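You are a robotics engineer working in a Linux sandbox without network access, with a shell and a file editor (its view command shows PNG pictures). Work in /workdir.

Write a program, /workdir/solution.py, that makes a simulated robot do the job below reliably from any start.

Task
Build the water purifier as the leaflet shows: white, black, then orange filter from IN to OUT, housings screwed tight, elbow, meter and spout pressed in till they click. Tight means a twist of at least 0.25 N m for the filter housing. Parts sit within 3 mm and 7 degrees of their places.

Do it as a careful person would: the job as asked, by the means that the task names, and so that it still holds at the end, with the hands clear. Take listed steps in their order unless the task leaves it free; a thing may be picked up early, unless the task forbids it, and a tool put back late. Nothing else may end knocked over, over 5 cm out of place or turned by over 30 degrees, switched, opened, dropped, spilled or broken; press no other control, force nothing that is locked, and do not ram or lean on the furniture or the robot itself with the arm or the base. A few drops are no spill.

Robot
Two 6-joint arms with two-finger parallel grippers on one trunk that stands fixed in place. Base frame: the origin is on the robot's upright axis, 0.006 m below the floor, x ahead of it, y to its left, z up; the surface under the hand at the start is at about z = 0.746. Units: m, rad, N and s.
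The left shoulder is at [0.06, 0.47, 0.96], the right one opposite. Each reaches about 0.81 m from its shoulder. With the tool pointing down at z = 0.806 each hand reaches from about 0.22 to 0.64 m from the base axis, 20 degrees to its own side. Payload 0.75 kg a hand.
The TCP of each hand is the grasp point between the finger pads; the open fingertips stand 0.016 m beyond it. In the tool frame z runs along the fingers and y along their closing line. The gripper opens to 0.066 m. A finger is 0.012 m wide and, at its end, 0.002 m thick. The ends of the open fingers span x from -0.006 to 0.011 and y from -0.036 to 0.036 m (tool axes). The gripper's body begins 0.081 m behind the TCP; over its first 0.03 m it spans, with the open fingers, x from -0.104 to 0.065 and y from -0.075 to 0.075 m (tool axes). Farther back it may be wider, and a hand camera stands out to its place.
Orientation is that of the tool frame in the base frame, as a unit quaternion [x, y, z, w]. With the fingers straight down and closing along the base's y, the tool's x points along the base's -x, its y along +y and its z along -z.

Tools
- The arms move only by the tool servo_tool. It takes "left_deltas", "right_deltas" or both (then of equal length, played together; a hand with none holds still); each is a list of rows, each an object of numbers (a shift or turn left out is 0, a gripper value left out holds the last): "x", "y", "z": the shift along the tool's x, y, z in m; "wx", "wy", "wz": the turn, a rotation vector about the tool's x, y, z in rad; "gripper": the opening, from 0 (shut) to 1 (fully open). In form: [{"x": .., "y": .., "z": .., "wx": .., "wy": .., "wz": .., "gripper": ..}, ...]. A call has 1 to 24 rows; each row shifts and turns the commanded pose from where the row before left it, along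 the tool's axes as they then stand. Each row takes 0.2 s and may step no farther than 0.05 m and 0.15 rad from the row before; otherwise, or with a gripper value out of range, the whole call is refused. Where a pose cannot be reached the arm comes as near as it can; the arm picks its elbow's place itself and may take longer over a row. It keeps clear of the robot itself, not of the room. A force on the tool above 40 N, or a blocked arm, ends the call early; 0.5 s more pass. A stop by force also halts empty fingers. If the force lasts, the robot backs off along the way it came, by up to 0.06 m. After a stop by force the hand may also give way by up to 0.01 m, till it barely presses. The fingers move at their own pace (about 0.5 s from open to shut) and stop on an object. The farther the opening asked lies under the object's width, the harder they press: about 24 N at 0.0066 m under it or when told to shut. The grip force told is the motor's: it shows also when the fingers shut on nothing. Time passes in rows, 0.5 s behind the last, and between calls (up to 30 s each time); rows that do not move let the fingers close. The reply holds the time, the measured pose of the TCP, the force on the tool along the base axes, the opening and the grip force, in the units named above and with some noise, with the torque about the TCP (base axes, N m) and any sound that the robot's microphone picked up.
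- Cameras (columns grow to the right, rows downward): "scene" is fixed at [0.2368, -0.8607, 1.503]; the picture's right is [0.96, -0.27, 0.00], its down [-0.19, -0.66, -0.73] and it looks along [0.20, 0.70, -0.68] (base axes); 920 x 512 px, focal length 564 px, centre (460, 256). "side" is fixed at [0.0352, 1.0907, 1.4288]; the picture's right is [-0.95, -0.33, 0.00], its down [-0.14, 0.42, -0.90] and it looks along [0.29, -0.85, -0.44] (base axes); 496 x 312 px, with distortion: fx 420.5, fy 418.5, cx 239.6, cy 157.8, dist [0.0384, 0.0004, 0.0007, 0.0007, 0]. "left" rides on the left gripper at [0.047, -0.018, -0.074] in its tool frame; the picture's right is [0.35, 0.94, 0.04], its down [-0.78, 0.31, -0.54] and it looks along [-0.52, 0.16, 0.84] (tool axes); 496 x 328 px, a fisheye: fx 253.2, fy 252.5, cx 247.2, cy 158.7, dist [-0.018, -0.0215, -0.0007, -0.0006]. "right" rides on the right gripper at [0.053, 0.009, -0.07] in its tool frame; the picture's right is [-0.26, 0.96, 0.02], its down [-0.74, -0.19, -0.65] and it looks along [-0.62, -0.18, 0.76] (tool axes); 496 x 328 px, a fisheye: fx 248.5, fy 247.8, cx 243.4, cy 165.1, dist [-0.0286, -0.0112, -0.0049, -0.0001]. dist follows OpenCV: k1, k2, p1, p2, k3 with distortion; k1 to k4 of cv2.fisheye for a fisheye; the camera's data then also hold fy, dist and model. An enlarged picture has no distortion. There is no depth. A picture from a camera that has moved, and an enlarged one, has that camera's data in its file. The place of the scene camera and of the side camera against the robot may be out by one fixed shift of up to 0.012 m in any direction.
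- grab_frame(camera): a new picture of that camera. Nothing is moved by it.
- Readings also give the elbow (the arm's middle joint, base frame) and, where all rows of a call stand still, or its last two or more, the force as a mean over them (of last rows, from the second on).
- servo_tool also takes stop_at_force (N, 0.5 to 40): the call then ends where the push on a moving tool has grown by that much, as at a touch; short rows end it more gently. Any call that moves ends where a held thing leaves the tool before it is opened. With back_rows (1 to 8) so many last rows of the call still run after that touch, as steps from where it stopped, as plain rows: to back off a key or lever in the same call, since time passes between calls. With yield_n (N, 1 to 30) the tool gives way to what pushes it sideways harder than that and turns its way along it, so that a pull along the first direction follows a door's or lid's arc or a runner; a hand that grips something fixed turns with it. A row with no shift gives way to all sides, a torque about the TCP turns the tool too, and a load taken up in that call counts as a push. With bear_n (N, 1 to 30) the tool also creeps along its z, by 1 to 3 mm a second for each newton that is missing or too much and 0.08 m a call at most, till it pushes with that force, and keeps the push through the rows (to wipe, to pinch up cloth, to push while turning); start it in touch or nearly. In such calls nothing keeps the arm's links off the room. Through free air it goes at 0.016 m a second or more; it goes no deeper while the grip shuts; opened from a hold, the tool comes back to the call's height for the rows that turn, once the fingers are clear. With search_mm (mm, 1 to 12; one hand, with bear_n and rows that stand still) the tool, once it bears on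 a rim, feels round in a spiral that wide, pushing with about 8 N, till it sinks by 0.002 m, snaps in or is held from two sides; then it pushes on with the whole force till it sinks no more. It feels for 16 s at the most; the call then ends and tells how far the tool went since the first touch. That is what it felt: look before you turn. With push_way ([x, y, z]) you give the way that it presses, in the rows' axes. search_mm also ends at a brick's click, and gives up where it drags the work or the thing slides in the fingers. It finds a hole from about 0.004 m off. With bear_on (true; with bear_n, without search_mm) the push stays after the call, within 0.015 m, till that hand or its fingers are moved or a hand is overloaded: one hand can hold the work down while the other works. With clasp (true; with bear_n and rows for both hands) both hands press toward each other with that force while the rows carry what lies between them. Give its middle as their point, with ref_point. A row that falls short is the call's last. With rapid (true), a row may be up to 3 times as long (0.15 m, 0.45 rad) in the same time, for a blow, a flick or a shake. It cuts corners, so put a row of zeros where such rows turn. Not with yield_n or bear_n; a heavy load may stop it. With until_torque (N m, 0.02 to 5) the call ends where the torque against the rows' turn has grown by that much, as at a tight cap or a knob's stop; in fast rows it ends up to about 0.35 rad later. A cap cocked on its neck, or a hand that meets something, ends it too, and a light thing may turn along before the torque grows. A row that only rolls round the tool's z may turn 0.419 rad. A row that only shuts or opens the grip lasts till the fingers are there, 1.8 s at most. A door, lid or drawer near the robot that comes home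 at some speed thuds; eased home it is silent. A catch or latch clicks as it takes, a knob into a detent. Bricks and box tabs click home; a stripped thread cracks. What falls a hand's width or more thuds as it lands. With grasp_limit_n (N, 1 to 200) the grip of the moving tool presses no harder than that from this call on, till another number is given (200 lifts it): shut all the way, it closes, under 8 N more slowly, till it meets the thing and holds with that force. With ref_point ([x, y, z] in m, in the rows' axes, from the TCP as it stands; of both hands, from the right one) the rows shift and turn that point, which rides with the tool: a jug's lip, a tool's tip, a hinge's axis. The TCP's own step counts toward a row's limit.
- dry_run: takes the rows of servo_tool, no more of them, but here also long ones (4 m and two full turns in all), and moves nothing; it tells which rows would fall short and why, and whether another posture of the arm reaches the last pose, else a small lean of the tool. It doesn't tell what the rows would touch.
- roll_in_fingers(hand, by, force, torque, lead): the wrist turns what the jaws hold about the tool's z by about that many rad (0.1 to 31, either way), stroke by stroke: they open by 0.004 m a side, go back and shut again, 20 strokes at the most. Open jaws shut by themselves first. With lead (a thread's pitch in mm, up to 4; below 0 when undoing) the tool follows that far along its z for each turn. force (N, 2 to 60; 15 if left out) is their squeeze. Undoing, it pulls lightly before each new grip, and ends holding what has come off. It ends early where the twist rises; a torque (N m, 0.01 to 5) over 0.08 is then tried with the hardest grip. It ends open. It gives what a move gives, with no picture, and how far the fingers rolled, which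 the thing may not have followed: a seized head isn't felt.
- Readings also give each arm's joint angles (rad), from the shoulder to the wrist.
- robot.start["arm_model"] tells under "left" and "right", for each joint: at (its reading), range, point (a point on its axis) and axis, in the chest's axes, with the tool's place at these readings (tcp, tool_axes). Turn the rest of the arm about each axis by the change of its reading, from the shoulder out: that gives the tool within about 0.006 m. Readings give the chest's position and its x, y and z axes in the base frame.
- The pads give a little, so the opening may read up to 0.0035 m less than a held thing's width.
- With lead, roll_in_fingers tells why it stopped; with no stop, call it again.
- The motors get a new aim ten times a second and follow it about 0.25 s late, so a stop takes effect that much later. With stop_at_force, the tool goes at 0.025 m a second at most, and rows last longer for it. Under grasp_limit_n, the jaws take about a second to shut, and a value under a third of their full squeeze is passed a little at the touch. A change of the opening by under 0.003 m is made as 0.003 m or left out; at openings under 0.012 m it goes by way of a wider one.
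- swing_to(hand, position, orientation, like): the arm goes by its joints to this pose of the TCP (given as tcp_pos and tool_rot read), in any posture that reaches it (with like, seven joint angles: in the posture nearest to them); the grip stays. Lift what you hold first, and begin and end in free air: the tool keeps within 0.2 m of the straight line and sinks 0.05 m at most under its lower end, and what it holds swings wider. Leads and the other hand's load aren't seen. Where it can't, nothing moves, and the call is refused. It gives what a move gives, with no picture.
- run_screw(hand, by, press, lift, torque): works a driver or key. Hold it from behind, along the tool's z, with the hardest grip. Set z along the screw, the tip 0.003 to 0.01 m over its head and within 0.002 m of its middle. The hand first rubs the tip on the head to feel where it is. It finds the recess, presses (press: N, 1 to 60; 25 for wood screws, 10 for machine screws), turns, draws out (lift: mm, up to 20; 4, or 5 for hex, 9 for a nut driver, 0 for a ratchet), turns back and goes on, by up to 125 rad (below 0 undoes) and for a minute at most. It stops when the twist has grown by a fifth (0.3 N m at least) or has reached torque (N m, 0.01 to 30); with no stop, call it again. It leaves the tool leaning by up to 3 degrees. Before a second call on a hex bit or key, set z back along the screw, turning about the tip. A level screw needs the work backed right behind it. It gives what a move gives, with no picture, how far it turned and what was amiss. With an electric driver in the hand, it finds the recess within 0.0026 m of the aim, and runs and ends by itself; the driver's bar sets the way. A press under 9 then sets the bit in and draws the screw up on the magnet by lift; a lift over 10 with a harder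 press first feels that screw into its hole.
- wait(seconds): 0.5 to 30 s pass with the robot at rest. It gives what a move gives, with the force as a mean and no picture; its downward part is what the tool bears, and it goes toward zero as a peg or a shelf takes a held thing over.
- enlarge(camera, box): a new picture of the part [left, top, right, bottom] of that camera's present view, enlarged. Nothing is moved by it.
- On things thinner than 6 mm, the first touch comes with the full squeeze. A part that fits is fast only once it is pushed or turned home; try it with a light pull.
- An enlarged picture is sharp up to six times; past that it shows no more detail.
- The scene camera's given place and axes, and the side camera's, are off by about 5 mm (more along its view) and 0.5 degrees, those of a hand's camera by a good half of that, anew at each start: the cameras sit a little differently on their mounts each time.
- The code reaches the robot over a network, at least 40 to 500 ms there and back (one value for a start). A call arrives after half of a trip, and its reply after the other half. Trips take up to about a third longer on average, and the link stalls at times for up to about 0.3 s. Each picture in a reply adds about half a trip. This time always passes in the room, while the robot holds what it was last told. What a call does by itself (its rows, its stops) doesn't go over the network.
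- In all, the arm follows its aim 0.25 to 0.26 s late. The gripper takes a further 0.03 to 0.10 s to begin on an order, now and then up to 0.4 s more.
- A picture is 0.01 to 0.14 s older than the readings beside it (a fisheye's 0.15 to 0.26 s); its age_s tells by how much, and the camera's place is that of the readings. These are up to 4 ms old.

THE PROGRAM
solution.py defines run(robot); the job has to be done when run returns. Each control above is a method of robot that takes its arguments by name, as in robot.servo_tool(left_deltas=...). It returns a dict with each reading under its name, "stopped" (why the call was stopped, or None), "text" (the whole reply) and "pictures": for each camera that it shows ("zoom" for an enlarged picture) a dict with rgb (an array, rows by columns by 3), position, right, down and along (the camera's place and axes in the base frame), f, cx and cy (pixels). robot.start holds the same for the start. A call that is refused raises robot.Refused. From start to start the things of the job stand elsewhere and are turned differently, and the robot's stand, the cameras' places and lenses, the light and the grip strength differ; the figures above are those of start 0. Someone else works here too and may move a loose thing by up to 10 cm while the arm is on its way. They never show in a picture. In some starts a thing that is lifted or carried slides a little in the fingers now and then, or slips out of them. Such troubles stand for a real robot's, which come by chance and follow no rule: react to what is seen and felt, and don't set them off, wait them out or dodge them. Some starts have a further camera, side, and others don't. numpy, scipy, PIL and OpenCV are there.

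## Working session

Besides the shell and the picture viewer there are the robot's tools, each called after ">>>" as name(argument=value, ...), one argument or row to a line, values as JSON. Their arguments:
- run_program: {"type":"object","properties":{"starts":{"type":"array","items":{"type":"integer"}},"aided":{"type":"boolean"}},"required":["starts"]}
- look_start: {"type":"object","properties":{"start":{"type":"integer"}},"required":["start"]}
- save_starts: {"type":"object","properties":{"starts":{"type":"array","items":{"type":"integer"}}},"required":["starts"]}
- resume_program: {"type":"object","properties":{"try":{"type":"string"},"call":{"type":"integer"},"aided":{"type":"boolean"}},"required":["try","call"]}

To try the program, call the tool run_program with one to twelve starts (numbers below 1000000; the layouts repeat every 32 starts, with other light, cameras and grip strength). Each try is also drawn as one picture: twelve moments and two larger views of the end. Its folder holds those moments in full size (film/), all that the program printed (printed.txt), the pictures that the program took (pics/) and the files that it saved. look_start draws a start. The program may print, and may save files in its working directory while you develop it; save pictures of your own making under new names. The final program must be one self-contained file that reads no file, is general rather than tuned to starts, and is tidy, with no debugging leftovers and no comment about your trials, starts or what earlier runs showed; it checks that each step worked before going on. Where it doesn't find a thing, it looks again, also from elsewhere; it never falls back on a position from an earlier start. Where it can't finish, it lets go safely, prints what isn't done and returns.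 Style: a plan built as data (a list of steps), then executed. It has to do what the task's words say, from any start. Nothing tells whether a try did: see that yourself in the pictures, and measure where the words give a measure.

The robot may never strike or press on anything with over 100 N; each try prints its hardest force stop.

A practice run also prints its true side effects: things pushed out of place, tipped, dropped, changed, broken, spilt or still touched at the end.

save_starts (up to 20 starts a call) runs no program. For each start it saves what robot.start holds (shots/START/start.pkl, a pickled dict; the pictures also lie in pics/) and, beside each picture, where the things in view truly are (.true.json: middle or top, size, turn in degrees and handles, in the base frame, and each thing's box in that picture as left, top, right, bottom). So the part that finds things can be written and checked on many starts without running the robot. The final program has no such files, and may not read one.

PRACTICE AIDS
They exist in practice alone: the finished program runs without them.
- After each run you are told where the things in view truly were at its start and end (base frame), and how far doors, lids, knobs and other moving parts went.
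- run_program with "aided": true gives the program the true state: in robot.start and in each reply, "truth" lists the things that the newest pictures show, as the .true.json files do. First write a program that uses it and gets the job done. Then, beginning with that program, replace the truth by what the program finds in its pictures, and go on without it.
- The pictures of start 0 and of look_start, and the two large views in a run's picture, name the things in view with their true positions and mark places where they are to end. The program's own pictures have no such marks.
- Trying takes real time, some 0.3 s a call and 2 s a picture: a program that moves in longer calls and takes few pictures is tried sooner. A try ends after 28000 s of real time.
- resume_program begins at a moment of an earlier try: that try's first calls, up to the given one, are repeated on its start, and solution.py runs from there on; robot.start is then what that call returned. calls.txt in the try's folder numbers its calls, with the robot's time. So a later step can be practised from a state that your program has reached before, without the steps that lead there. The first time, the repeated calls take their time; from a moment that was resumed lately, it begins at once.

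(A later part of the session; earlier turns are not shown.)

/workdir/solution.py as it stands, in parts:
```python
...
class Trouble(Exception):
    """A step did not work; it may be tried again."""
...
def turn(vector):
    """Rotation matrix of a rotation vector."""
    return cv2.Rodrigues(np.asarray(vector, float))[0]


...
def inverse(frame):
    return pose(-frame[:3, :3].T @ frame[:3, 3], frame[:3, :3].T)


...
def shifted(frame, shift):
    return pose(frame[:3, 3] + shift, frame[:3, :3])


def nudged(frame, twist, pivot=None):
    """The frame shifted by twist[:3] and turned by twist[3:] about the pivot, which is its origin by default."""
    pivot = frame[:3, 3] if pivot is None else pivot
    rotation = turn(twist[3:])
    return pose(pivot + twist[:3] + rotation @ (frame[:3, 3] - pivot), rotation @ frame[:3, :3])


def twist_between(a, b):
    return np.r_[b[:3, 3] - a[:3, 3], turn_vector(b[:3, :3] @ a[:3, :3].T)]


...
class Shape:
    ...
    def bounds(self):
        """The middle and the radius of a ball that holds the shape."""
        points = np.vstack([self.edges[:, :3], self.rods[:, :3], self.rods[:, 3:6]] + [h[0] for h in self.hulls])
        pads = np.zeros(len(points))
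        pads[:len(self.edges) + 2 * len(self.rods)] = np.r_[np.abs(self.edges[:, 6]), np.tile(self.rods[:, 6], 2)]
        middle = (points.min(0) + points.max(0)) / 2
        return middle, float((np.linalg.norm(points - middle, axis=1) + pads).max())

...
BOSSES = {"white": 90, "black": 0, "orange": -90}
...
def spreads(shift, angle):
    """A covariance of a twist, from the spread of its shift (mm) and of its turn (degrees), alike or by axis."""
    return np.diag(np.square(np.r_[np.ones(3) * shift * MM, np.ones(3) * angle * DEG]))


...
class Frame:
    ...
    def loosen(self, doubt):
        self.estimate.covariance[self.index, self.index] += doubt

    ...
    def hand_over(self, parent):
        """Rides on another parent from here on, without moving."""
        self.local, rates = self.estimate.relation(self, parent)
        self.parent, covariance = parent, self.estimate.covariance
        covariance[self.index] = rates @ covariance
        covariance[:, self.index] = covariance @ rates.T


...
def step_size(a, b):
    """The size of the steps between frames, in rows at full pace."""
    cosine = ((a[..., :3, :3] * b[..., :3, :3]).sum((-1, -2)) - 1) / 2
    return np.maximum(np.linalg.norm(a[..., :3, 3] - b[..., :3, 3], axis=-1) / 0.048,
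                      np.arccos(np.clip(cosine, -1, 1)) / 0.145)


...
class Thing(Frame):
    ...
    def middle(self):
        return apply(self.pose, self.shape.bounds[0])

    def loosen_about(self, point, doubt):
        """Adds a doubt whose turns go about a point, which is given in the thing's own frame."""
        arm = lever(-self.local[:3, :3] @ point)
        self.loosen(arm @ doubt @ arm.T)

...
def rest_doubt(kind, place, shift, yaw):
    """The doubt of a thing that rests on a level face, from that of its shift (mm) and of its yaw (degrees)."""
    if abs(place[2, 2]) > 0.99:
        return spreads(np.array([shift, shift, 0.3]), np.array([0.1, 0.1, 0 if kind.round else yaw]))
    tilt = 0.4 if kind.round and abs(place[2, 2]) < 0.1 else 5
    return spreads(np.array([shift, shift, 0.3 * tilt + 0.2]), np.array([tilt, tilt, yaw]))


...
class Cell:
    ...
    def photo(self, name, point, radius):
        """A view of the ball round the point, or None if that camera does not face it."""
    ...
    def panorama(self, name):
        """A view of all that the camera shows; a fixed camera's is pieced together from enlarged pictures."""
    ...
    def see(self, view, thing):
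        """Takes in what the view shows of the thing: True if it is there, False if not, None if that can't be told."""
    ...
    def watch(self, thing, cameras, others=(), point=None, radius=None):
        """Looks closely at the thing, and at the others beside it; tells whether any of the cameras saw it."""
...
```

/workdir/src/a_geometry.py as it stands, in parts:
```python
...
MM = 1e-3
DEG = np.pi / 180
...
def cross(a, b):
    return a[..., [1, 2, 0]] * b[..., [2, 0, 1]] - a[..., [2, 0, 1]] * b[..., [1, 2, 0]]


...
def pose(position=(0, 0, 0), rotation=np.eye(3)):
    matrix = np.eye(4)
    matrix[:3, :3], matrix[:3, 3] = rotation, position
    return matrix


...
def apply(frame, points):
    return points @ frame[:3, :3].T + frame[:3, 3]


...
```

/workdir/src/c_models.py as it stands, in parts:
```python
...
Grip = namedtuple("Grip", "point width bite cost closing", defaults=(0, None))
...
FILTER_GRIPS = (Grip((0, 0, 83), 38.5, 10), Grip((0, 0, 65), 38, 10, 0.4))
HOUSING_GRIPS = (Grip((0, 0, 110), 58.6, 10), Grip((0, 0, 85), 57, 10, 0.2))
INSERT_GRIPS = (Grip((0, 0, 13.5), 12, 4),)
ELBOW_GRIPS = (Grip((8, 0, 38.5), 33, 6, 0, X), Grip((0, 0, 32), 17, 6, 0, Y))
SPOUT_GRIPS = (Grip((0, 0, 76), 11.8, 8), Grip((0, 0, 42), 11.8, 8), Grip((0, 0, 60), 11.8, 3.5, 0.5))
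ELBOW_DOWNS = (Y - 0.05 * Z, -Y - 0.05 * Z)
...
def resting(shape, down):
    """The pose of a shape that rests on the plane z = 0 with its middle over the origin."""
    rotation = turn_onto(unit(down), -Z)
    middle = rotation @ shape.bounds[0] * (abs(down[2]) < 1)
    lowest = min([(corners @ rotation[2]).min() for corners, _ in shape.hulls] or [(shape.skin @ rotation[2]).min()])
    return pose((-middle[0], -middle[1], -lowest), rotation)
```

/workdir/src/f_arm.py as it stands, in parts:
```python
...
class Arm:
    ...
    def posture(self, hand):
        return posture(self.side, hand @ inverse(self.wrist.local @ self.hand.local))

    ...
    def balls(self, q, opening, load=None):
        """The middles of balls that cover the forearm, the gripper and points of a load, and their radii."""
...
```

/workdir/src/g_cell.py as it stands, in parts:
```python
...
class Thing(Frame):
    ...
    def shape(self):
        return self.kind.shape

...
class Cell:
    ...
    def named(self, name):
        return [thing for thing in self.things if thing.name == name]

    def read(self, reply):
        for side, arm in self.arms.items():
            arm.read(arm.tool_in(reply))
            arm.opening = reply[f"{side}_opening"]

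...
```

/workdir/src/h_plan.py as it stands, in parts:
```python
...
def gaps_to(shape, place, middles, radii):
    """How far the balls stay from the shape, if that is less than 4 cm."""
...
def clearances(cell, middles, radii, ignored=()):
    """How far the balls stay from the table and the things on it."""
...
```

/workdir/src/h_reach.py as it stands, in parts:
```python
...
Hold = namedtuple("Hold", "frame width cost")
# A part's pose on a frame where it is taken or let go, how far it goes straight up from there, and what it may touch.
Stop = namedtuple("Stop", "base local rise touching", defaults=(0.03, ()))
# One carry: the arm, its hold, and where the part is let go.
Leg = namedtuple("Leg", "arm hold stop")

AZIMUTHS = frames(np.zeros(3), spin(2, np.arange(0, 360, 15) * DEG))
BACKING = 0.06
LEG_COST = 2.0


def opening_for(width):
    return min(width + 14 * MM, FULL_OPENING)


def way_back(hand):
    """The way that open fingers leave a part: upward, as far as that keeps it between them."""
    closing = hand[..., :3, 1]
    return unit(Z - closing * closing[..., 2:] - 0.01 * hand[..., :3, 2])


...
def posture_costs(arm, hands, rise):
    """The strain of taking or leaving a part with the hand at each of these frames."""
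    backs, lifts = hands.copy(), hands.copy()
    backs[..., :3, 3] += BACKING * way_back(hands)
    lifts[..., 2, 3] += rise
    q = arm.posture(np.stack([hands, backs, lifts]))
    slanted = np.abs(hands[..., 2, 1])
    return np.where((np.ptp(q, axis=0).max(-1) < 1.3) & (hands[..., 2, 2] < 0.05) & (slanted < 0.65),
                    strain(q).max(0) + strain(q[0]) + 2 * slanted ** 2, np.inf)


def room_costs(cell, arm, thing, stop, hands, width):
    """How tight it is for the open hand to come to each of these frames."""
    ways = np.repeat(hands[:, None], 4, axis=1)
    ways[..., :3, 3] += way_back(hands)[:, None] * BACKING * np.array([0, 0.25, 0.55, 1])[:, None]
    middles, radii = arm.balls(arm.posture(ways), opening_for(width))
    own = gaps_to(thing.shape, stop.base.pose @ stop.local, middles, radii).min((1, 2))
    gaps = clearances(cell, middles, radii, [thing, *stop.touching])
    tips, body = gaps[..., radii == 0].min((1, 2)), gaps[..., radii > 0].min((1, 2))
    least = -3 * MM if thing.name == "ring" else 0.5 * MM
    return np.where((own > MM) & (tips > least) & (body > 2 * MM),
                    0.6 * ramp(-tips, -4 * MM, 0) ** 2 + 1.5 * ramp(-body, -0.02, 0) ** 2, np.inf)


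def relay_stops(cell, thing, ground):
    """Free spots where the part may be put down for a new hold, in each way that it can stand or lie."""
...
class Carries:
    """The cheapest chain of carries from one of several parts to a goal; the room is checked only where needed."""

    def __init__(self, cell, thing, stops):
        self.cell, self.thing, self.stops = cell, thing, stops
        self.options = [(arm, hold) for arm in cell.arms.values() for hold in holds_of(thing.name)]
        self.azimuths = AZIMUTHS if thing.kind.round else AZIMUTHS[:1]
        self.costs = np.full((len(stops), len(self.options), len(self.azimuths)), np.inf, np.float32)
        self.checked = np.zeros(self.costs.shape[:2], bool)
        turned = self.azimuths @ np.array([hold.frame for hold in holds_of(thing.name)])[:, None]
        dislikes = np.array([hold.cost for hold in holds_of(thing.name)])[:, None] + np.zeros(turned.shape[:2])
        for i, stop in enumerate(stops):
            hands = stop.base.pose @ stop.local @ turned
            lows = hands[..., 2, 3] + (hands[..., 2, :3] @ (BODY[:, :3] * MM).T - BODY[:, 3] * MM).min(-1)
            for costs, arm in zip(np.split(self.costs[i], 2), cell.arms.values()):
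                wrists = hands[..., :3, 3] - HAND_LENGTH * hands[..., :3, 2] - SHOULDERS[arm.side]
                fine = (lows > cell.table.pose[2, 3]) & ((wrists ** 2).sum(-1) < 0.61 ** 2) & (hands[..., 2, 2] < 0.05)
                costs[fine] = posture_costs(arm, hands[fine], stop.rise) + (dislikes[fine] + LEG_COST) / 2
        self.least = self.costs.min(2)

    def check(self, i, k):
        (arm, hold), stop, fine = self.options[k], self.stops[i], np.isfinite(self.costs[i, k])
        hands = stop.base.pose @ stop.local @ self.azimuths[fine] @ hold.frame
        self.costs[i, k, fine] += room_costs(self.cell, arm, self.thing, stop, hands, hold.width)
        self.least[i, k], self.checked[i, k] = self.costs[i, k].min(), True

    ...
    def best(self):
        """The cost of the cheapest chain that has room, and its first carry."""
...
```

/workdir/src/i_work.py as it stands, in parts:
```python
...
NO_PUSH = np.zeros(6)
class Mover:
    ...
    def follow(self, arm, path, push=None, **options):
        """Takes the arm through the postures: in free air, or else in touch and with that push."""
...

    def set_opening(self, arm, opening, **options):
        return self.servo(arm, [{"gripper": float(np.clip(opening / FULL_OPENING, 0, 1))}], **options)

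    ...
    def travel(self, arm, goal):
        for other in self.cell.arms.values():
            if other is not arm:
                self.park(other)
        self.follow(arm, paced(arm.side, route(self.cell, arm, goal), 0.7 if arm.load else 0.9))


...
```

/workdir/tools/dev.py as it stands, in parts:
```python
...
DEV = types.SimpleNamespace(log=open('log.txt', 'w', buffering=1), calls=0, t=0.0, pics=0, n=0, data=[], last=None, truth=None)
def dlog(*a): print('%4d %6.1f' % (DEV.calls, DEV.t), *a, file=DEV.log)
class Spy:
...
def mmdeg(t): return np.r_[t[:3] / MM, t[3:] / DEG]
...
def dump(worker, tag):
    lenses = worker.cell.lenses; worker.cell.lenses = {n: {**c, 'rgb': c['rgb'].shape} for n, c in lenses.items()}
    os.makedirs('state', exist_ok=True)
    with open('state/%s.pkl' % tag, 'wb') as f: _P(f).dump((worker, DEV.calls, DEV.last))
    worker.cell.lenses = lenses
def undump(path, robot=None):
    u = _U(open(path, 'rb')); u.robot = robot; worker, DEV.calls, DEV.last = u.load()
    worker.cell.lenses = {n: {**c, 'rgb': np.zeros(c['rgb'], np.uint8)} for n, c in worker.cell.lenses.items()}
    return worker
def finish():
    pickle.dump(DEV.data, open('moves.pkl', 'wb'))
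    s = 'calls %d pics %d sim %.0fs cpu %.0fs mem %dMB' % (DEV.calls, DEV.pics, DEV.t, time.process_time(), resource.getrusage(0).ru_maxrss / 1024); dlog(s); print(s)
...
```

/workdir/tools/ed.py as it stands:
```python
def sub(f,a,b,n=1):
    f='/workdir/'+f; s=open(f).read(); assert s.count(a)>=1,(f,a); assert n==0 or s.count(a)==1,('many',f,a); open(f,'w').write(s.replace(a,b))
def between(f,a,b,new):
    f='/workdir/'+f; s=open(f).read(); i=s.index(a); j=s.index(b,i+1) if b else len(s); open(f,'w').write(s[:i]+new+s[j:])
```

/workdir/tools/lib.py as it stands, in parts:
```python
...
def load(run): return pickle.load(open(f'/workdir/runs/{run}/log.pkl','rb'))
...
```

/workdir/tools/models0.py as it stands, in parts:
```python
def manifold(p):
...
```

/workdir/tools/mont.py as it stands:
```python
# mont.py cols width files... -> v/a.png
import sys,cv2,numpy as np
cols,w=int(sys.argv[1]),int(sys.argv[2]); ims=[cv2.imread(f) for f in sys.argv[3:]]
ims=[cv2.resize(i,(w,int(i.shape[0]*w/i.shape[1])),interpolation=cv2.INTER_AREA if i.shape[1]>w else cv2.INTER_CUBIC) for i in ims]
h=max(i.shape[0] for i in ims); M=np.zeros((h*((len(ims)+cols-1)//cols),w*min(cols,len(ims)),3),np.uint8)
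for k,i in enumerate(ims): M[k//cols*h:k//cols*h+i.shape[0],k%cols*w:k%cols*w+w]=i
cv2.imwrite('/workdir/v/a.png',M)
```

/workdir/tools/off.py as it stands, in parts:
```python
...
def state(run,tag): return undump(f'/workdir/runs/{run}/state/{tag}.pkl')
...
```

```bash
cd /workdir && cat > /tmp/t2.py <<'EOF'
exec(open('/workdir/tools/off.py').read())
for n in (5,8,3):
    w=state(f'008_start{n}','cal'); c=w.cell
    t=c.named('elbow')[0]; print(n,t.local[:3,3]/MM,t.local[2,:3], apply(t.local,t.shape.skin)[:,2].min()/MM, resting(t.shape,ELBOW_DOWNS[0])[2])
    C=Carries(c,t,[Stop(c.table,t.local)]*2)
    for k in np.flatnonzero(np.isfinite(C.least[0])):
        arm,h=C.options[k]; H=t.pose@h.frame
        m,r=arm.balls(arm.posture(H),opening_for(h.width)); g=clearances(c,m,r,[t]); own=gaps_to(t.shape,t.pose,m,r)
        if H[2,2]<-.7: print('  ',arm.side,'tilt %d'%(np.arccos(-H[2,2])/DEG),'cost %.1f tips %.1f body %.1f own %.1f'%(C.least[0,k],g[r==0].min()/MM,g[r>0].min()/MM,own.min()/MM))
EOF
python3 /tmp/t2.py
```

```text
5 [359.2 107.4  10.3] [ 0.  -1.  -0.1] -1.2095241871016535 [ 0. -1.  0.  0.]
   left tilt 44 cost 1.1 tips -1.8 body 4.7 own 6.9
   left tilt 44 cost 1.1 tips -1.0 body 1.8 own 7.0
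   left tilt 34 cost 1.1 tips -1.8 body 9.4 own 7.2
   left tilt 34 cost 1.1 tips -1.2 body 7.5 own 7.0
   left tilt 24 cost 1.2 tips -1.5 body 13.4 own 7.2
   left tilt 24 cost 1.2 tips -1.1 body 12.6 own 6.9
   left tilt 14 cost 1.2 tips -1.0 body 13.2 own 7.3
   left tilt 14 cost 1.2 tips -0.7 body 16.9 own 6.9
   left tilt 4 cost 1.2 tips -0.2 body 2.1 own 7.3
   left tilt 4 cost 1.2 tips -0.2 body 5.6 own 6.9
   left tilt 5 cost 1.2 tips -0.2 body -3.6 own 7.3
   left tilt 5 cost 1.2 tips -0.3 body -2.7 own 6.9
   left tilt 15 cost 1.2 tips -0.8 body -3.8 own 7.3
   left tilt 15 cost 1.2 tips -1.1 body -2.1 own 6.9
   left tilt 25 cost 1.2 tips -1.1 body 0.1 own 7.3
   left tilt 25 cost 1.2 tips -1.6 body -1.8 own 6.9
   left tilt 35 cost 1.2 tips -1.2 body 5.5 own 7.3
   left tilt 35 cost 1.2 tips -1.8 body 7.3 own 6.9
   left tilt 45 cost 1.5 tips -1.0 body 0.4 own 7.3
   left tilt 45 cost 1.4 tips -1.8 body 1.5 own 6.9
   right tilt 44 cost 1.9 tips -0.4 body 6.0 own 6.3
   right tilt 44 cost 1.9 tips -0.3 body 2.6 own 6.3
   right tilt 34 cost 2.0 tips -0.2 body 10.8 own 6.3
   right tilt 34 cost 1.9 tips -0.3 body 8.5 own 6.4
   right tilt 24 cost 2.6 tips 0.1 body 15.1 own 6.3
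   right tilt 24 cost 2.4 tips 0.0 body 13.7 own 6.6
8 [309.9 244.1  11. ] [ 0.  -1.  -0.1] 0.2510214235979663 [ 0. -1.  0.  0.]
   left tilt 43 cost 1.5 tips 0.4 body 20.9 own 7.0
   left tilt 43 cost 1.1 tips 0.2 body 9.7 own 7.0
   left tilt 33 cost 1.1 tips -0.0 body 23.2 own 7.1
   left tilt 33 cost 1.1 tips 0.5 body 25.3 own 7.1
   left tilt 23 cost 1.3 tips -0.4 body 23.6 own 7.1
   left tilt 23 cost 1.3 tips -0.0 body 22.4 own 7.1
   left tilt 13 cost 1.5 tips -0.1 body 20.6 own 7.1
   left tilt 13 cost 1.5 tips -0.4 body 19.3 own 7.1
   left tilt 3 cost 1.3 tips -0.3 body 17.8 own 7.1
   left tilt 3 cost 1.2 tips -0.4 body 16.4 own 7.1
   left tilt 6 cost 1.2 tips -1.1 body 9.8 own 7.1
   left tilt 6 cost 1.2 tips -1.3 body 13.7 own 7.1
   left tilt 16 cost 1.2 tips -1.6 body -8.5 own 7.1
   left tilt 16 cost 1.2 tips -2.1 body 11.1 own 7.1
   left tilt 26 cost 1.2 tips -1.1 body -19.5 own 7.1
   left tilt 26 cost 1.2 tips -2.1 body 7.6 own 7.1
   left tilt 36 cost 1.2 tips -2.0 body -14.2 own 7.1
   left tilt 36 cost 1.2 tips -3.1 body 3.2 own 7.1
3 [461.1 127.3  11. ] [ 0.  -1.  -0.1] -0.01846791611343282 [ 0. -1.  0.  0.]
   left tilt 13 cost 1.9 tips 0.7 body 9.6 own 7.1
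   left tilt 13 cost 2.2 tips 1.2 body 17.4 own 6.7
   left tilt 3 cost 1.3 tips 1.5 body 23.1 own 7.3
   left tilt 3 cost 1.4 tips 1.7 body 35.3 own 6.7
   left tilt 6 cost 1.2 tips 1.4 body 29.2 own 7.5
   left tilt 6 cost 1.2 tips 1.4 body 32.8 own 6.7
   left tilt 16 cost 1.2 tips 0.9 body 6.9 own 7.5
   left tilt 16 cost 1.2 tips 0.6 body 27.4 own 6.7
   left tilt 26 cost 1.2 tips 0.6 body -5.7 own 7.5
   left tilt 26 cost 1.2 tips 0.1 body 22.8 own 6.7
   left tilt 36 cost 1.2 tips 0.6 body -8.7 own 7.4
   left tilt 36 cost 1.2 tips -0.2 body 18.6 own 6.7
```

```bash
cd /workdir && cat > /tmp/e.py <<'EOF'
exec(open('/workdir/tools/ed.py').read())
sub('src/c_models.py','''Grip((0, 0, 85), 57, 10, 0.2))''','''Grip((0, 0, 85), 57, 10, 0.2), Grip((0, 0, 110), 58.6, 5, 0.8),
                 Grip((0, 0, 35), 57, 5, 1.2))''')
sub('src/c_models.py','Grip((8, 0, 38.5), 33, 6, 0, X)','Grip((8, 0, 36.5), 33, 3.5, 0, X)')
sub('src/h_reach.py','np.arange(0, 360, 15) * DEG))','np.arange(0, 360, 10) * DEG))')
sub('src/h_reach.py','slanted < 0.65','slanted < 0.75')
EOF
python3 /tmp/e.py; python3 /tmp/t.py 1 3 4 5 6 7 8 9 11 12 13
```

```text
1 M [566. -16.] 4s plu 6.7(l50>50|r29>30) hou 4.4(l10>80|r40>40) hou inf [at [659.  28.] yaw 82 reach [10 82] room [ 0 65] near [('housing', 122), ('white filter', 126), ('black filter', 120), ('ring', 110), ('ring', 103)]] spo 4.1(l16>20p45@-90|r29>30) elb 4.3(l33>60p125@180|l10>10)
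3 M [503. -95.] 3s hou 4.2(l40>50|r10>10) hou 3.3(l28>69) str inf [at [ 582. -104.] yaw -63 reach [ 9 34] room [ 0 34] near [('manifold', 111), ('housing', 116), ('black filter', 114), ('ring', 82), ('ring', 106)]] elb 5.3(l3>89p125@149|l19>19)
4 M [ 490. -130.] 4s hou 4.2(l50>40|r0>0) hou 3.9(l9>89) elbow missing
5 M [491. -88.] 3s hou 4.3(l50>40m|r10>10) res 4.1(l19>19|r10>10) elb 4.6(l14>80p125@-90|l0>0)
6 M [590. -80.] 4s rin 3.5(l39>39) ora 4.6(r50>49) hou 4.3(l40>50|r29>29) hou 4.3(l50>40|r50>49) elb 5.4(l24>70p125@180|l29>30)
7 M [496. -52.] 2s hou 3.7(l31>60) res 4.1(l0>0|r19>20) spo 3.4(r52>50) elb 5.6(l14>80p125@-90|l0>0)
8 M [ 487. -114.] 6s hou 4.3(l10>80|r0>0) hou 6.0(l35>30L|l39>50) spo 4.1(r48>49) elb 4.5(l33>60p125@180|l10>10)
9 M [577. 113.] 3s whi 3.3(l49>50) bla 4.2(r10>10|l40>40) plu 4.3(r19>19|l29>29) plu 4.2(r39>40) hou 4.2(l41>59) hou 6.7(r41>59|l29>29) hou 10.9(l43>27L|r49>40|l19>20) str 4.1(r10>10|l10>10) elb 6.2(l4>89p125@180|l20>19)
11 M [ 499. -184.] 3s hou 4.2(l40>50|r10>10) elb 4.5(l24>70p125@180|r0>0)
12 M [ 502. -124.] 3s plu 4.9(l0>0|r29>30) hou 4.3(l40>50m|r0>0) hou 3.4(l20>70) hou 5.8(l43>40L|l39>50) spo 3.4(r52>50) elb 6.1(l4>90p125@180|l20>20)
13 M [492. -60.] 4s hou 4.2(l30>60) hou 5.7(l41>50) spo 3.8(r52>49) elb 4.4(l21>69p125@-90|l0>0)
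```

```bash
cd /workdir
cat > /tmp/e.py <<'EOF'
exec(open('/workdir/tools/ed.py').read())
between('src/h_reach.py','# A part\'s pose on a frame','# One carry','''# A part's pose on a frame where it is taken or let go, and the heights over that at which it enters or meets something.
Stop = namedtuple("Stop", "base local entries", defaults=((0.0,),))
''')
sub('src/h_reach.py','''LEG_COST = 2.0
''','''HOVER = 0.018
LEG_COST = 2.0
''')
sub('src/h_reach.py','''def room_costs(cell, arm, thing, stop, hands, width):''','''def room_costs(cell, arm, thing, place, hands, width, foreseen=()):''')
sub('src/h_reach.py','''gaps_to(thing.shape, stop.base.pose @ stop.local, middles, radii).min((1, 2))
    gaps = clearances(cell, middles, radii, [thing, *stop.touching])
''','''gaps_to(thing.shape, place, middles, radii).min((1, 2))
    gaps = np.min([clearances(cell, middles, radii, [thing])]
                  + [gaps_to(*obstacle, middles, radii) for obstacle in foreseen], axis=0)
''')
sub('src/h_reach.py','posture_costs(arm, hands[fine], stop.rise)','posture_costs(arm, hands[fine], stop.entries[0] + HOVER)')
sub('src/h_reach.py','''        hands = stop.base.pose @ stop.local @ self.azimuths[fine] @ hold.frame
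        self.costs[i, k, fine] += room_costs(self.cell, arm, self.thing, stop, hands, hold.width)
''','''        place = stop.base.pose @ stop.local
        self.costs[i, k, fine] += room_costs(self.cell, arm, self.thing, place, place @ self.azimuths[fine] @ hold.frame,
                                             hold.width, self.foreseen if i else ())
''')
sub('src/h_reach.py','''thing, stops):
        self.cell, self.thing, self.stops = cell, thing, stops
''','''thing, stops, foreseen=()):
        self.cell, self.thing, self.stops, self.foreseen = cell, thing, stops, foreseen
''')
sub('src/i_work.py','''    def set_opening(''','''    def glide(self, arm, hand, push=None, pace=0.3, **options):
        """Takes the hand straight to that frame."""
        start = arm.hand.pose
        twist, shares = twist_between(start, hand), np.linspace(0, 1, int(step_size(start, hand) / pace) + 2)
        path = arm.posture(np.array([nudged(start, twist * share) for share in shares]))
        if np.abs(np.diff(path, axis=0)).max() > 0.6:
            raise Trouble(f"the {arm.side} arm cannot go straight there")
        return self.follow(arm, path[1:], push, **options)

    def set_opening(''')
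EOF
python3 /tmp/e.py
cat > exp/base.py <<'EOF'
def P(x,y,z,yaw=0): return pose(np.array([x,y,z])*MM,turn(yaw*DEG*Z))
def snap(w,tag,point,radius=.06,cams=None):
    os.makedirs('snap',exist_ok=True)
    for name in cams or w.cell.fixed_cameras:
        v=w.cell.photo(name,point,radius)
        if v: cv2.imwrite('snap/%04d_%s_%s.jpg'%(DEV.calls,tag,name),v.image.clip(0,255).astype(np.uint8)[...,::-1])
def rel(w,t): 
    p=inverse(w.cell.manifold.pose)@t.pose; return np.r_[p[:3,3]/MM,p[:2,2]/DEG]
def choose(w,name,goal,ports=(),only=None):
    c=w.cell; ts=only or [t for t in c.loose if t.name==name]; res=[]
    ground=ConvexHull([t.middle[:2] for t in c.known if t is not c.leaflet])
    for relay in (0,1):
        for t in ts:
            st=Stop(t.parent,t.local,(0.016,) if t.name=='spout' or t.parent is c.manifold else (0.0,))
            cost,leg=Carries(c,t,[st,goal]+(relay_stops(c,t,ground)+list(ports) if relay else [])).best(); res.append((cost,t,leg))
        cost,t,leg=min(res,key=lambda r:r[0])
        if cost<4.3: break
    dlog('CHOSE',name,'%.1f'%cost,leg.arm.side,'tilt %.0f'%(np.arccos(-(t.pose@leg.hold.frame)[2,2])/DEG),leg.stop.local[:3,3]/MM)
    return t,leg
def take(w,t,leg,limit=200):
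    c=w.cell; arm,hold=leg.arm,leg.hold
    def grasp(back): 
        h=t.pose@hold.frame; return shifted(h,back*way_back(h))
    w.set_opening(arm,opening_for(hold.width)); w.travel(arm,arm.posture(grasp(BACKING)))
    t.loosen_about(t.shape.bounds[0],rest_doubt(t.kind,t.local,3,4)); c.watch(t,[arm.side])
    w.glide(arm,grasp(.028)); c.watch(t,[arm.side])
    for b in (.012,.004,0): w.glide(arm,grasp(b))
    r=w.set_opening(arm,0,grasp_limit_n=limit); dlog('closed',arm.opening/MM,r[arm.side+'_finger_force'],hold.width/MM)
    t.hand_over(arm.hand); arm.load=t; t.loosen_about(inverse(t.local)[:3,3],spreads(np.array([.7,1.5,.7]),1.5))
    w.glide(arm,shifted(arm.hand.pose,.035*Z)); dlog('lifted',arm.opening/MM); c.watch(t,[arm.side])
def aim(arm,stop,h): return shifted(stop.base.pose@stop.local,h*Z)@inverse(arm.load.local)
def look(w,arm,stop):
    c=w.cell; t=arm.load
    v=c.panorama(arm.side); c.see(v,c.manifold); 
    c.watch(t,[arm.side]+c.fixed_cameras,[c.manifold],radius=max(.06,t.shape.bounds[1]+.02))
def off(arm,stop):
    return mmdeg(twist_between(stop.base.pose@stop.local,arm.load.pose))
def hover(w,arm,stop):
    t=arm.load; w.travel(arm,arm.posture(aim(arm,stop,stop.entries[0]+HOVER)))
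    t.loosen_about(inverse(t.local)[:3,3],spreads(np.array([1,.3,1]),np.array([.7,1.5,.7])))
    for e in stop.entries:
        w.glide(arm,aim(arm,stop,e+.012)); look(w,arm,stop)
        for h in (.008,.005,.002): w.glide(arm,aim(arm,stop,e+h)); dlog('   off',off(arm,stop))
def sink(w,arm,stop,hs,push=0):
    for h in hs: w.glide(arm,aim(arm,stop,h*MM),np.r_[-push*Z,0,0,0]); dlog('   sink',h,off(arm,stop))
def let_go(w,arm,stop,width):
    t=arm.load; c=w.cell
    w.set_opening(arm,opening_for(width),grasp_limit_n=200); t.hand_over(stop.base); arm.load=None; t.loosen(spreads(np.array([1,1,3]),2))
    h=arm.hand.pose; w.glide(arm,shifted(h,BACKING*way_back(h))); c.watch(t,[arm.side]+c.fixed_cameras,[c.manifold],radius=max(.06,t.shape.bounds[1]+.02)); dlog('LEFT',t.name,rel(w,t))
def bring(w,name,goal,ports=(),limit=200):
    t=None
    while True:
        t,leg=choose(w,name,goal,ports,t and [t]); take(w,t,leg,limit); hover(w,leg.arm,leg.stop)
        if leg.stop.base is w.cell.manifold: return t,leg
        sink(w,leg.arm,leg.stop,[-.5]); let_go(w,leg.arm,leg.stop,leg.hold.width)
def resume(robot,run,tag): return undump('/workdir/runs/%s/state/%s.pkl'%(run,tag),Spy(robot))
EOF
cat > exp/e1.py <<'EOF'
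def run(robot):
    w=resume(robot,'008_start3','cal'); c=w.cell
    try:
        for y,limit in zip(BOSSES.values(),(2,4,8)):
            t,leg=bring(w,'ring',Stop(c.manifold,P(0,y,4),(.010,)),limit=limit)
            snap(w,'ring',t.middle,cams=['scene',leg.arm.side])
            sink(w,leg.arm,leg.stop,[7,4,0]); snap(w,'ring',t.middle,cams=['scene',leg.arm.side]); let_go(w,leg.arm,leg.stop,leg.hold.width)
        dump(w,'rings')
    except Exception: traceback.print_exc()
    finish()
EOF
cat > tools/build.sh <<'EOF'
#!/bin/bash
# build.sh [experiment files]: solution.py = sources (+ dev wrapper + experiment)
cd /workdir
if [ -z "$1" ]; then cat src/[a-z]_*.py > solution.py; else cat src/[a-z]_*.py tools/dev.py "$@" > solution.py; fi
python3 -c "compile(open('solution.py').read(),'solution.py','exec')" && wc -l solution.py
EOF
cat > tools/calls.py <<'EOF'
import sys,pickle,pickletools
exec(open('/workdir/tools/off.py').read())
for tag in sys.argv[2:]: state(sys.argv[1],tag); print(tag,DEV.calls)
EOF
tools/build.sh exp/base.py exp/e1.py; python3 tools/calls.py 008_start3 cal; tail -3 runs/008_start3/calls.txt
```

```text
1916 solution.py
cal 88
86 138.0 s servo_tool
87 142.2 s servo_tool
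88 142.5 s enlarge
```

>>> resume_program(
  try="008_start3",
  call=88,
  aided=true,
)

```text
start 3: the program ran to its end; ended at 163 s after 11 calls; force stops 0; side effects: none; picture: runs/009_start3/film.png
truly, at the start (base frame, m): sealing ring middle [0.323, -0.09, 0.765], turned -86.0 degrees; white filter middle [0.424, -0.435, 0.796], turned -17.0 degrees; filter plug middle [0.467, -0.328, 0.757], turned -79.0 degrees; sealing ring middle [0.324, -0.177, 0.765], turned 71.0 degrees; black filter middle [0.644, -0.181, 0.796], turned 19.0 degrees; filter plug middle [0.496, -0.297, 0.757], turned 31.0 degrees; sealing ring middle [0.327, -0.265, 0.765], turned 92.0 degrees; orange filter middle [0.576, -0.345, 0.796], turned -93.0 degrees; filter plug middle [0.668, -0.335, 0.757], turned 20.0 degrees; inlet strainer middle [0.585, -0.109, 0.757], turned -106.0 degrees; flow restrictor middle [0.604, -0.267, 0.757], turned -158.0 degrees; filter housing middle [0.374, 0.369, 0.778], turned 157.0 degrees; filter housing middle [0.6, 0.188, 0.778], turned 62.0 degrees; filter housing middle [0.452, 0.257, 0.778], turned 12.0 degrees; inlet elbow middle [0.492, 0.127, 0.758], turned 112.0 degrees; pressure meter middle [0.505, 0.364, 0.769], turned 4.0 degrees
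truly, at the end (base frame, m): sealing ring middle [0.322, -0.091, 0.765], turned -87.0 degrees; white filter middle [0.424, -0.435, 0.796], turned -17.0 degrees; filter plug middle [0.467, -0.328, 0.757], turned -79.0 degrees; sealing ring middle [0.323, -0.178, 0.765], turned 71.0 degrees; black filter middle [0.644, -0.181, 0.796], turned 19.0 degrees; filter plug middle [0.496, -0.297, 0.757], turned 31.0 degrees; sealing ring middle [0.327, -0.265, 0.765], turned 93.0 degrees; orange filter middle [0.576, -0.345, 0.796], turned -93.0 degrees; filter plug middle [0.668, -0.335, 0.757], turned 20.0 degrees; inlet strainer middle [0.585, -0.109, 0.757], turned -106.0 degrees; flow restrictor middle [0.604, -0.267, 0.757], turned -158.0 degrees; filter housing middle [0.374, 0.369, 0.778], turned 157.0 degrees; filter housing middle [0.6, 0.188, 0.778], turned 62.0 degrees; filter housing middle [0.452, 0.257, 0.778], turned 12.0 degrees; inlet elbow middle [0.492, 0.127, 0.758], turned 112.0 degrees; pressure meter middle [0.505, 0.364, 0.769], turned 4.0 degrees
Traceback (most recent call last):
  File "solution.py", line 1911, in run
    t,leg=bring(w,'ring',Stop(c.manifold,P(0,y,4),(.010,)),limit=limit)
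          ~~~~~^^^^^^^^^^^^^^^^^^^^^^^^^^^^^^^^^^^^^^^^^^^^^^^^^^^^^^^^
  File "solution.py", line 1903, in bring
    t,leg=choose(w,name,goal,ports,t and [t]); take(w,t,leg,limit); hover(w,leg.arm,leg.stop)
                                               ~~~~^^^^^^^^^^^^^^^
  File "solution.py", line 1880, in take
    w.glide(arm,shifted(arm.hand.pose,.035*Z)); dlog('lifted',arm.opening/MM); c.watch(t,[arm.side])
    ~~~~~~~^^^^^^^^^^^^^^^^^^^^^^^^^^^^^^^^^^^
  File "solution.py", line 1713, in glide
    return self.follow(arm, path[1:], push, **options)
           ~~~~~~~~~~~^^^^^^^^^^^^^^^^^^^^^^^^^^^^^^^^
  File "solution.py", line 1798, in <lambda>
    old = getattr(cls, name); setattr(cls, name, lambda *a, **k: f(old, *a, **k)); return f
                                                                 ~^^^^^^^^^^^^^^
  File "solution.py", line 1823, in _
    q0 = arm.joints.read.copy(); off = arm.joints.offsets.copy(); r = old(w, arm, path, push, **k); s = arm.side
                                                                      ~~~^^^^^^^^^^^^^^^^^^^^^^^^^
  File "solution.py", line 1702, in follow
    raise Trouble(f"the {arm.side} arm was stopped: {reply['stopped']}")
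<run_path>.Trouble: the right arm was stopped: stopped in row 4 (right hand): the held thing left the tool; the commanded pose is now the measured one
calls 99 pics 2 sim 163s cpu 1s mem 109MB
```

```bash
cd /workdir && cat runs/009_start3/log.txt; ls runs/009_start3 runs/009_start3/pics | head -40; python3 tools/mont.py 2 400 runs/009_start3/fit/*
```

```text
  88    0.0 CHOSE ring 2.1 right tilt 30 [ 0. 90.  4.]
  91  151.3   move right 25 err [-0.1 -1.2 -0.4 -0.4  0.2  0.1] F [ 8.7  8.5 -3.4] T [-0.12, 0.15, 0.0] op 66.0 
  92  151.3    see right ring True e0.78 c0.98 s1.00 [-0.5 -1.7 -1.3  0.1  0.   0. ]
  93  153.7   move right 3 err [ 0.  -0.6 -1.  -0.2  0.2  0.1] F [1.  0.6 3.6] T [-0.22, 0.07, 0.04] op 66.0 
  94  153.7    see right ring True e0.80 c0.97 s1.00 [ 0.2 -0.  -0.7  0.   0.   0. ]
  95  155.8   move right 2 err [ 0.5 -0.1  0.   0.1 -0.2 -0. ] F [1.8 0.9 3.3] T [-0.15, 0.21, -0.02] op 66.0 
  96  157.1   move right 1 err [ 1.1  1.   0.5  0.2 -0.2 -0.1] F [-5.5 -4.2  3.9] T [-0.16, 0.16, -0.02] op 66.0 
  97  158.4   move right 1 err [-0.2 -0.2 -0.1 -0.  -0.  -0.1] F [1.9 1.3 3. ] T [-0.17, 0.14, 0.03] op 66.0 
  98  160.7 closed 46.199999999999996 1.9 59.5
  99  162.9 STOPPED stopped in row 4 (right hand): the held thing left the tool; the commanded pose is now the measured one
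  99  162.9 calls 99 pics 2 sim 163s cpu 1s mem 109MB
runs/009_start3:
calls.txt
film
film.png
fit
log.txt
moves.pkl
pics
printed.txt
solution.py

runs/009_start3/pics:
111_zoom.json
111_zoom.png
116_zoom.json
116_zoom.png
118_zoom.json
118_zoom.png
```

View /workdir/v/a.png

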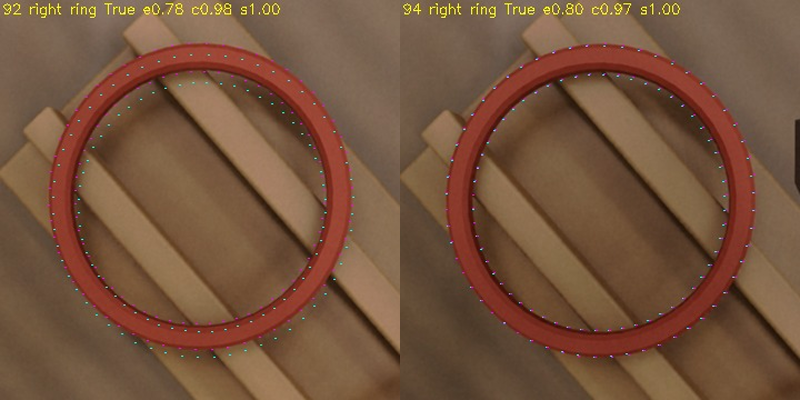

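```bash
cd /workdir && ls runs/009_start3/film; python3 tools/mont.py 2 600 runs/009_start3/pics/118_zoom.png $(ls runs/009_start3/film/* | tail -3); python3 - <<'EOF'
import json,glob
d=json.load(open(glob.glob('/workdir/shots/3/pics/*scene*.true.json')[0])); d=d if isinstance(d,list) else d['things']
print([t for t in d if 'ring' in t['name']][0])
EOF
```

```text
00_0s.png
01_16s.png
02_33s.png
03_43s.png
04_54s.png
05_65s.png
06_83s.png
07_99s.png
08_111s.png
09_126s.png
10_150s.png
11_163s.png
{'name': 'sealing ring', 'centre': [0.323, -0.09, 0.765], 'size': [0.059, 0.059, 0.005], 'yaw': -86.0, 'tilt': 0, 'foot_top_z': [0.762, 0.767], 'box': [360, 308, 393, 332]}
```

View /workdir/v/a.png

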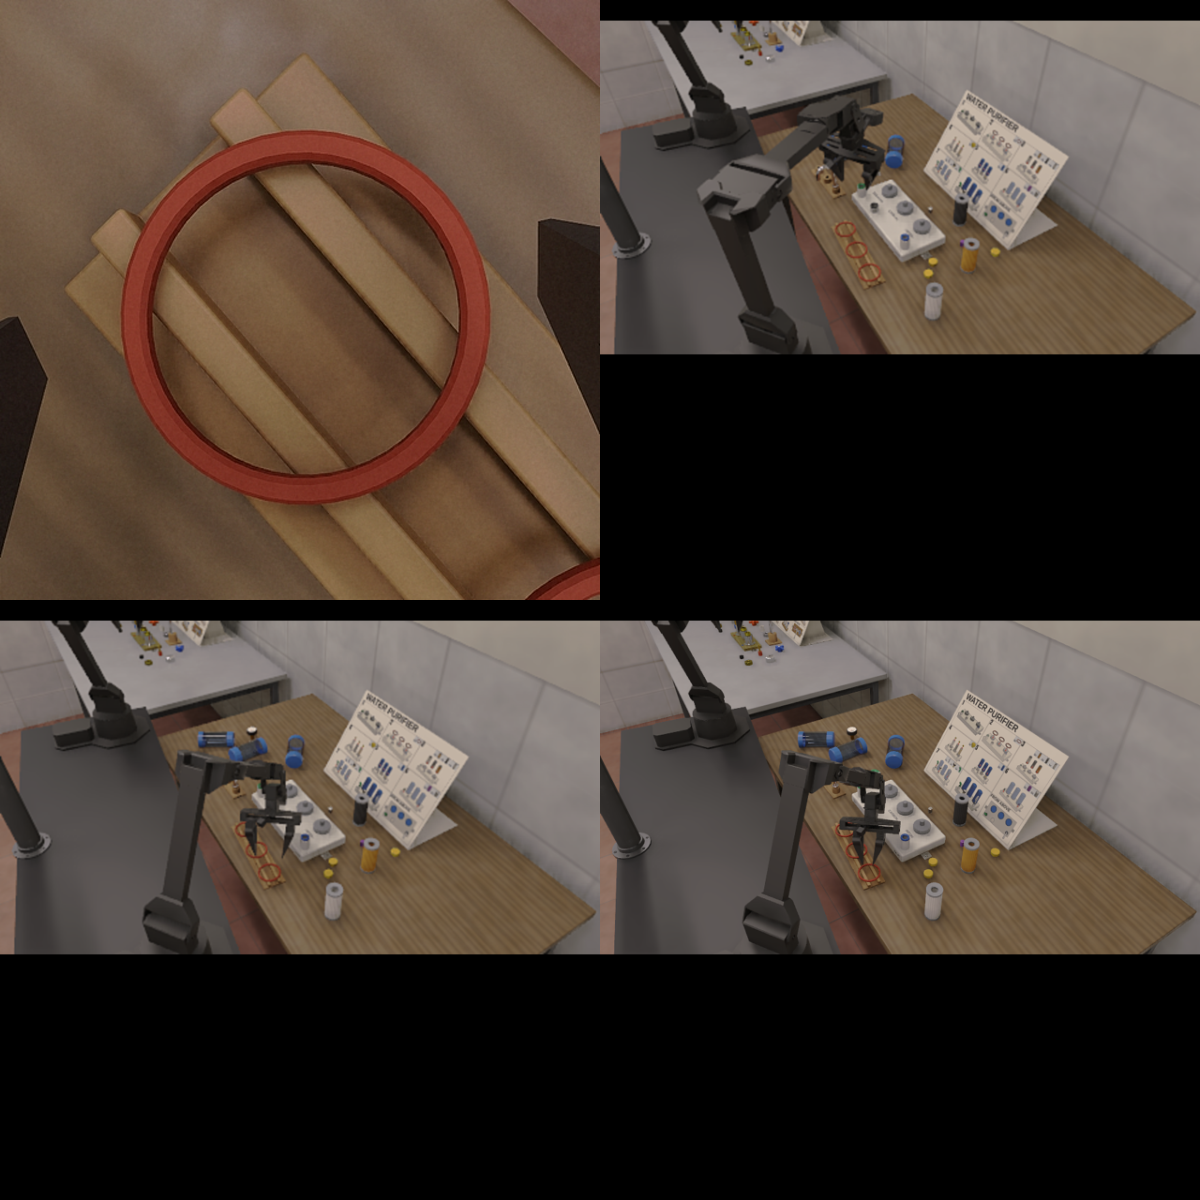

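```bash
cd /workdir && cat > exp/e1.py <<'EOF'
def run(robot):
    w=resume(robot,'008_start3','cal'); c=w.cell; arm=c.arms['right']
    try:
        rings=sorted(c.named('ring'),key=lambda t:t.middle[1]); t=rings[1]
        cl=c.rack.pose[:3,0]
        R=np.c_[cross(cl,-Z),cl,-Z]
        R=min([R,R@turn(np.pi*Z)],key=lambda R:abs(arm.posture(pose(t.middle,R))[5]))
        def G(back,side=0,bite=4): return pose(t.middle+side*cl-R@(np.array([3.3,0,16.3-bite])*MM)+back*Z,R)
        w.travel(arm,arm.posture(G(.06))); c.watch(t,['right']); w.glide(arm,G(.028)); c.watch(t,['right'])
        for b in (.012,.004,0): w.glide(arm,G(b))
        for o in (60,56.5,53,49):
            r=w.set_opening(arm,o*MM); dlog('open',o,arm.opening/MM,r['right_finger_force']); snap(w,'o%d'%o,t.middle,.045,['right'])
        w.set_opening(arm,66*MM); w.set_opening(arm,56.5*MM)
        w.glide(arm,G(.02),NO_PUSH); dlog('lifted',arm.opening/MM); snap(w,'lift',t.middle+.02*Z,.045,['right','scene'])
        w.glide(arm,G(0.0005),NO_PUSH); w.set_opening(arm,66*MM); w.glide(arm,G(.03)); t.loosen(spreads(np.array([3,3,.1]),0)); c.watch(t,['right'])
        w.set_opening(arm,19*MM)
        for b in (.02,.012,.004,0): w.glide(arm,G(b,.0273,2.5))
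        r=w.set_opening(arm,0); dlog('wall',arm.opening/MM,r['right_finger_force']); snap(w,'wall',t.middle,.045,['right'])
        w.glide(arm,G(.02,.0273),NO_PUSH); dlog('lifted',arm.opening/MM); snap(w,'lift',t.middle+.02*Z,.045,['right','scene'])
    except Exception: traceback.print_exc()
    finish()
EOF
tools/build.sh exp/base.py exp/e1.py
```

```text
1927 solution.py
```

>>> resume_program(
  try="008_start3",
  call=88,
)

```text
start 3: the program ran to its end; ended at 189 s after 35 calls; force stops 0; side effects: sealing ring is still touched; picture: runs/010_start3/film.png
truly, at the start (base frame, m): sealing ring middle [0.323, -0.09, 0.765], turned -86.0 degrees; white filter middle [0.424, -0.435, 0.796], turned -17.0 degrees; filter plug middle [0.467, -0.328, 0.757], turned -79.0 degrees; sealing ring middle [0.324, -0.177, 0.765], turned 71.0 degrees; black filter middle [0.644, -0.181, 0.796], turned 19.0 degrees; filter plug middle [0.496, -0.297, 0.757], turned 31.0 degrees; sealing ring middle [0.327, -0.265, 0.765], turned 92.0 degrees; orange filter middle [0.576, -0.345, 0.796], turned -93.0 degrees; filter plug middle [0.668, -0.335, 0.757], turned 20.0 degrees; inlet strainer middle [0.585, -0.109, 0.757], turned -106.0 degrees; flow restrictor middle [0.604, -0.267, 0.757], turned -158.0 degrees; filter housing middle [0.374, 0.369, 0.778], turned 157.0 degrees; filter housing middle [0.6, 0.188, 0.778], turned 62.0 degrees; filter housing middle [0.452, 0.257, 0.778], turned 12.0 degrees; inlet elbow middle [0.492, 0.127, 0.758], turned 112.0 degrees; pressure meter middle [0.505, 0.364, 0.769], turned 4.0 degrees
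truly, at the end (base frame, m): sealing ring middle [0.317, -0.091, 0.765], turned -86.0 degrees; white filter middle [0.424, -0.435, 0.796], turned -17.0 degrees; filter plug middle [0.467, -0.328, 0.757], turned -79.0 degrees; sealing ring middle [0.326, -0.174, 0.784], turned 69.0 degrees; black filter middle [0.644, -0.181, 0.796], turned 19.0 degrees; filter plug middle [0.496, -0.297, 0.757], turned 31.0 degrees; sealing ring middle [0.322, -0.266, 0.765], turned 92.0 degrees; orange filter middle [0.576, -0.345, 0.796], turned -93.0 degrees; filter plug middle [0.668, -0.335, 0.757], turned 20.0 degrees; inlet strainer middle [0.585, -0.109, 0.757], turned -106.0 degrees; flow restrictor middle [0.604, -0.267, 0.757], turned -158.0 degrees; filter housing middle [0.374, 0.369, 0.778], turned 157.0 degrees; filter housing middle [0.6, 0.188, 0.778], turned 62.0 degrees; filter housing middle [0.452, 0.257, 0.778], turned 12.0 degrees; inlet elbow middle [0.492, 0.127, 0.758], turned 112.0 degrees; pressure meter middle [0.505, 0.364, 0.769], turned 4.0 degrees
calls 123 pics 12 sim 188s cpu 1s mem 111MB
```

```bash
cd /workdir && cut -c1-150 runs/010_start3/log.txt; python3 tools/mont.py 3 380 runs/010_start3/snap/*
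```

```text
  90  150.4   move right 28 err [-0.7 -0.3 -1.  -0.1 -0.1  0.1] F [ 5.4  4.8 -3.5] T [0.12, -0.13, -0.02] op 66.0 
  91  150.4    see right ring True e0.80 c0.97 s1.00 [ 1.3  0.1 -2.3  0.2  0.1  0.1]
  92  152.7   move right 3 err [-0.7  0.4 -0.4  0.   0.1  0.1] F [0.8 1.6 4.6] T [-0.18, 0.11, 0.07] op 66.0 
  93  152.7    see right ring True e0.77 c0.94 s1.00 [ 0.1  0.3 -0.8 -0.1  0.1  0.1]
  94  154.8   move right 2 err [ 0.1 -0.5 -0.7  0.2  0.1 -0.1] F [1.  0.6 3.8] T [-0.23, 0.08, 0.06] op 66.0 
  95  156.1   move right 1 err [-0.2 -1.2 -0.1 -0.4  0.  -0.1] F [1.6 0.3 3.6] T [-0.13, 0.23, -0.04] op 66.0 
  96  157.4   move right 1 err [-0.9 -1.2 -0.9 -0.4  0.2  0.3] F [-0.9 -1.6  3.2] T [-0.22, 0.16, 0.08] op 66.0 
  97  158.7 open 60 60.0 0.1
  99  161.0 open 56.5 56.099999999999994 0.0
 101  162.9 open 53 52.4 0.1
 103  164.8 open 49 47.6 0.7
 107  170.7   move right 2 err [ 1.3  1.9  1.2 -0.2 -0.3 -0. ] F [ 0.5  0.6 -6.9] T [0.2, -0.1, -0.09] op 55.7 push [0. 0. 0.]
 107  170.7 lifted 55.699999999999996
 110  173.4   move right 2 err [ 0.   0.4  0.7  0.2 -0.2  0.2] F [0.9 0.8 3.1] T [-0.23, 0.1, 0.06] op 55.7 push [0. 0. 0.]
 112  176.4   move right 3 err [ 1.6  2.   1.1  0.2 -0.   0.1] F [-0.8  0.3 -6.1] T [0.19, -0.11, -0.04] op 65.5 
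 113  176.4    see right ring True e0.78 c0.95 s1.00 [-2.   3.3  1.6 -0.1  0.1  0.1]
 115  180.5   move right 3 err [ 1.  -0.1  0.1  0.2 -0.1  0.1] F [ 5.3  6.5 -4.4] T [-0.15, 0.13, -0.03] op 19.1 
 116  181.8   move right 1 err [-0.5 -0.6 -0.4 -0.1 -0.1 -0.1] F [1.4 0.4 3.9] T [-0.1, 0.18, -0.04] op 19.1 
 117  183.1   move right 1 err [ 0.  -0.4 -0.4 -0.   0.2 -0. ] F [-5.2 -5.1  3.3] T [-0.2, 0.07, 0.05] op 19.1 
 118  184.4   move right 1 err [ 0.2 -0.4 -0.2 -0.1 -0.2  0. ] F [1.3 0.8 3.2] T [-0.11, 0.19, -0.04] op 19.1 
 119  185.7 wall 3.9 32.8
 121  187.8   move right 2 err [-0.5  0.4  0.   0.  -0.   0.1] F [ 0.3  0.5 -6.4] T [0.15, -0.18, -0.02] op 3.9 push [0. 0. 0.]
 121  187.8 lifted 3.9
 123  187.8 calls 123 pics 12 sim 188s cpu 1s mem 111MB
```

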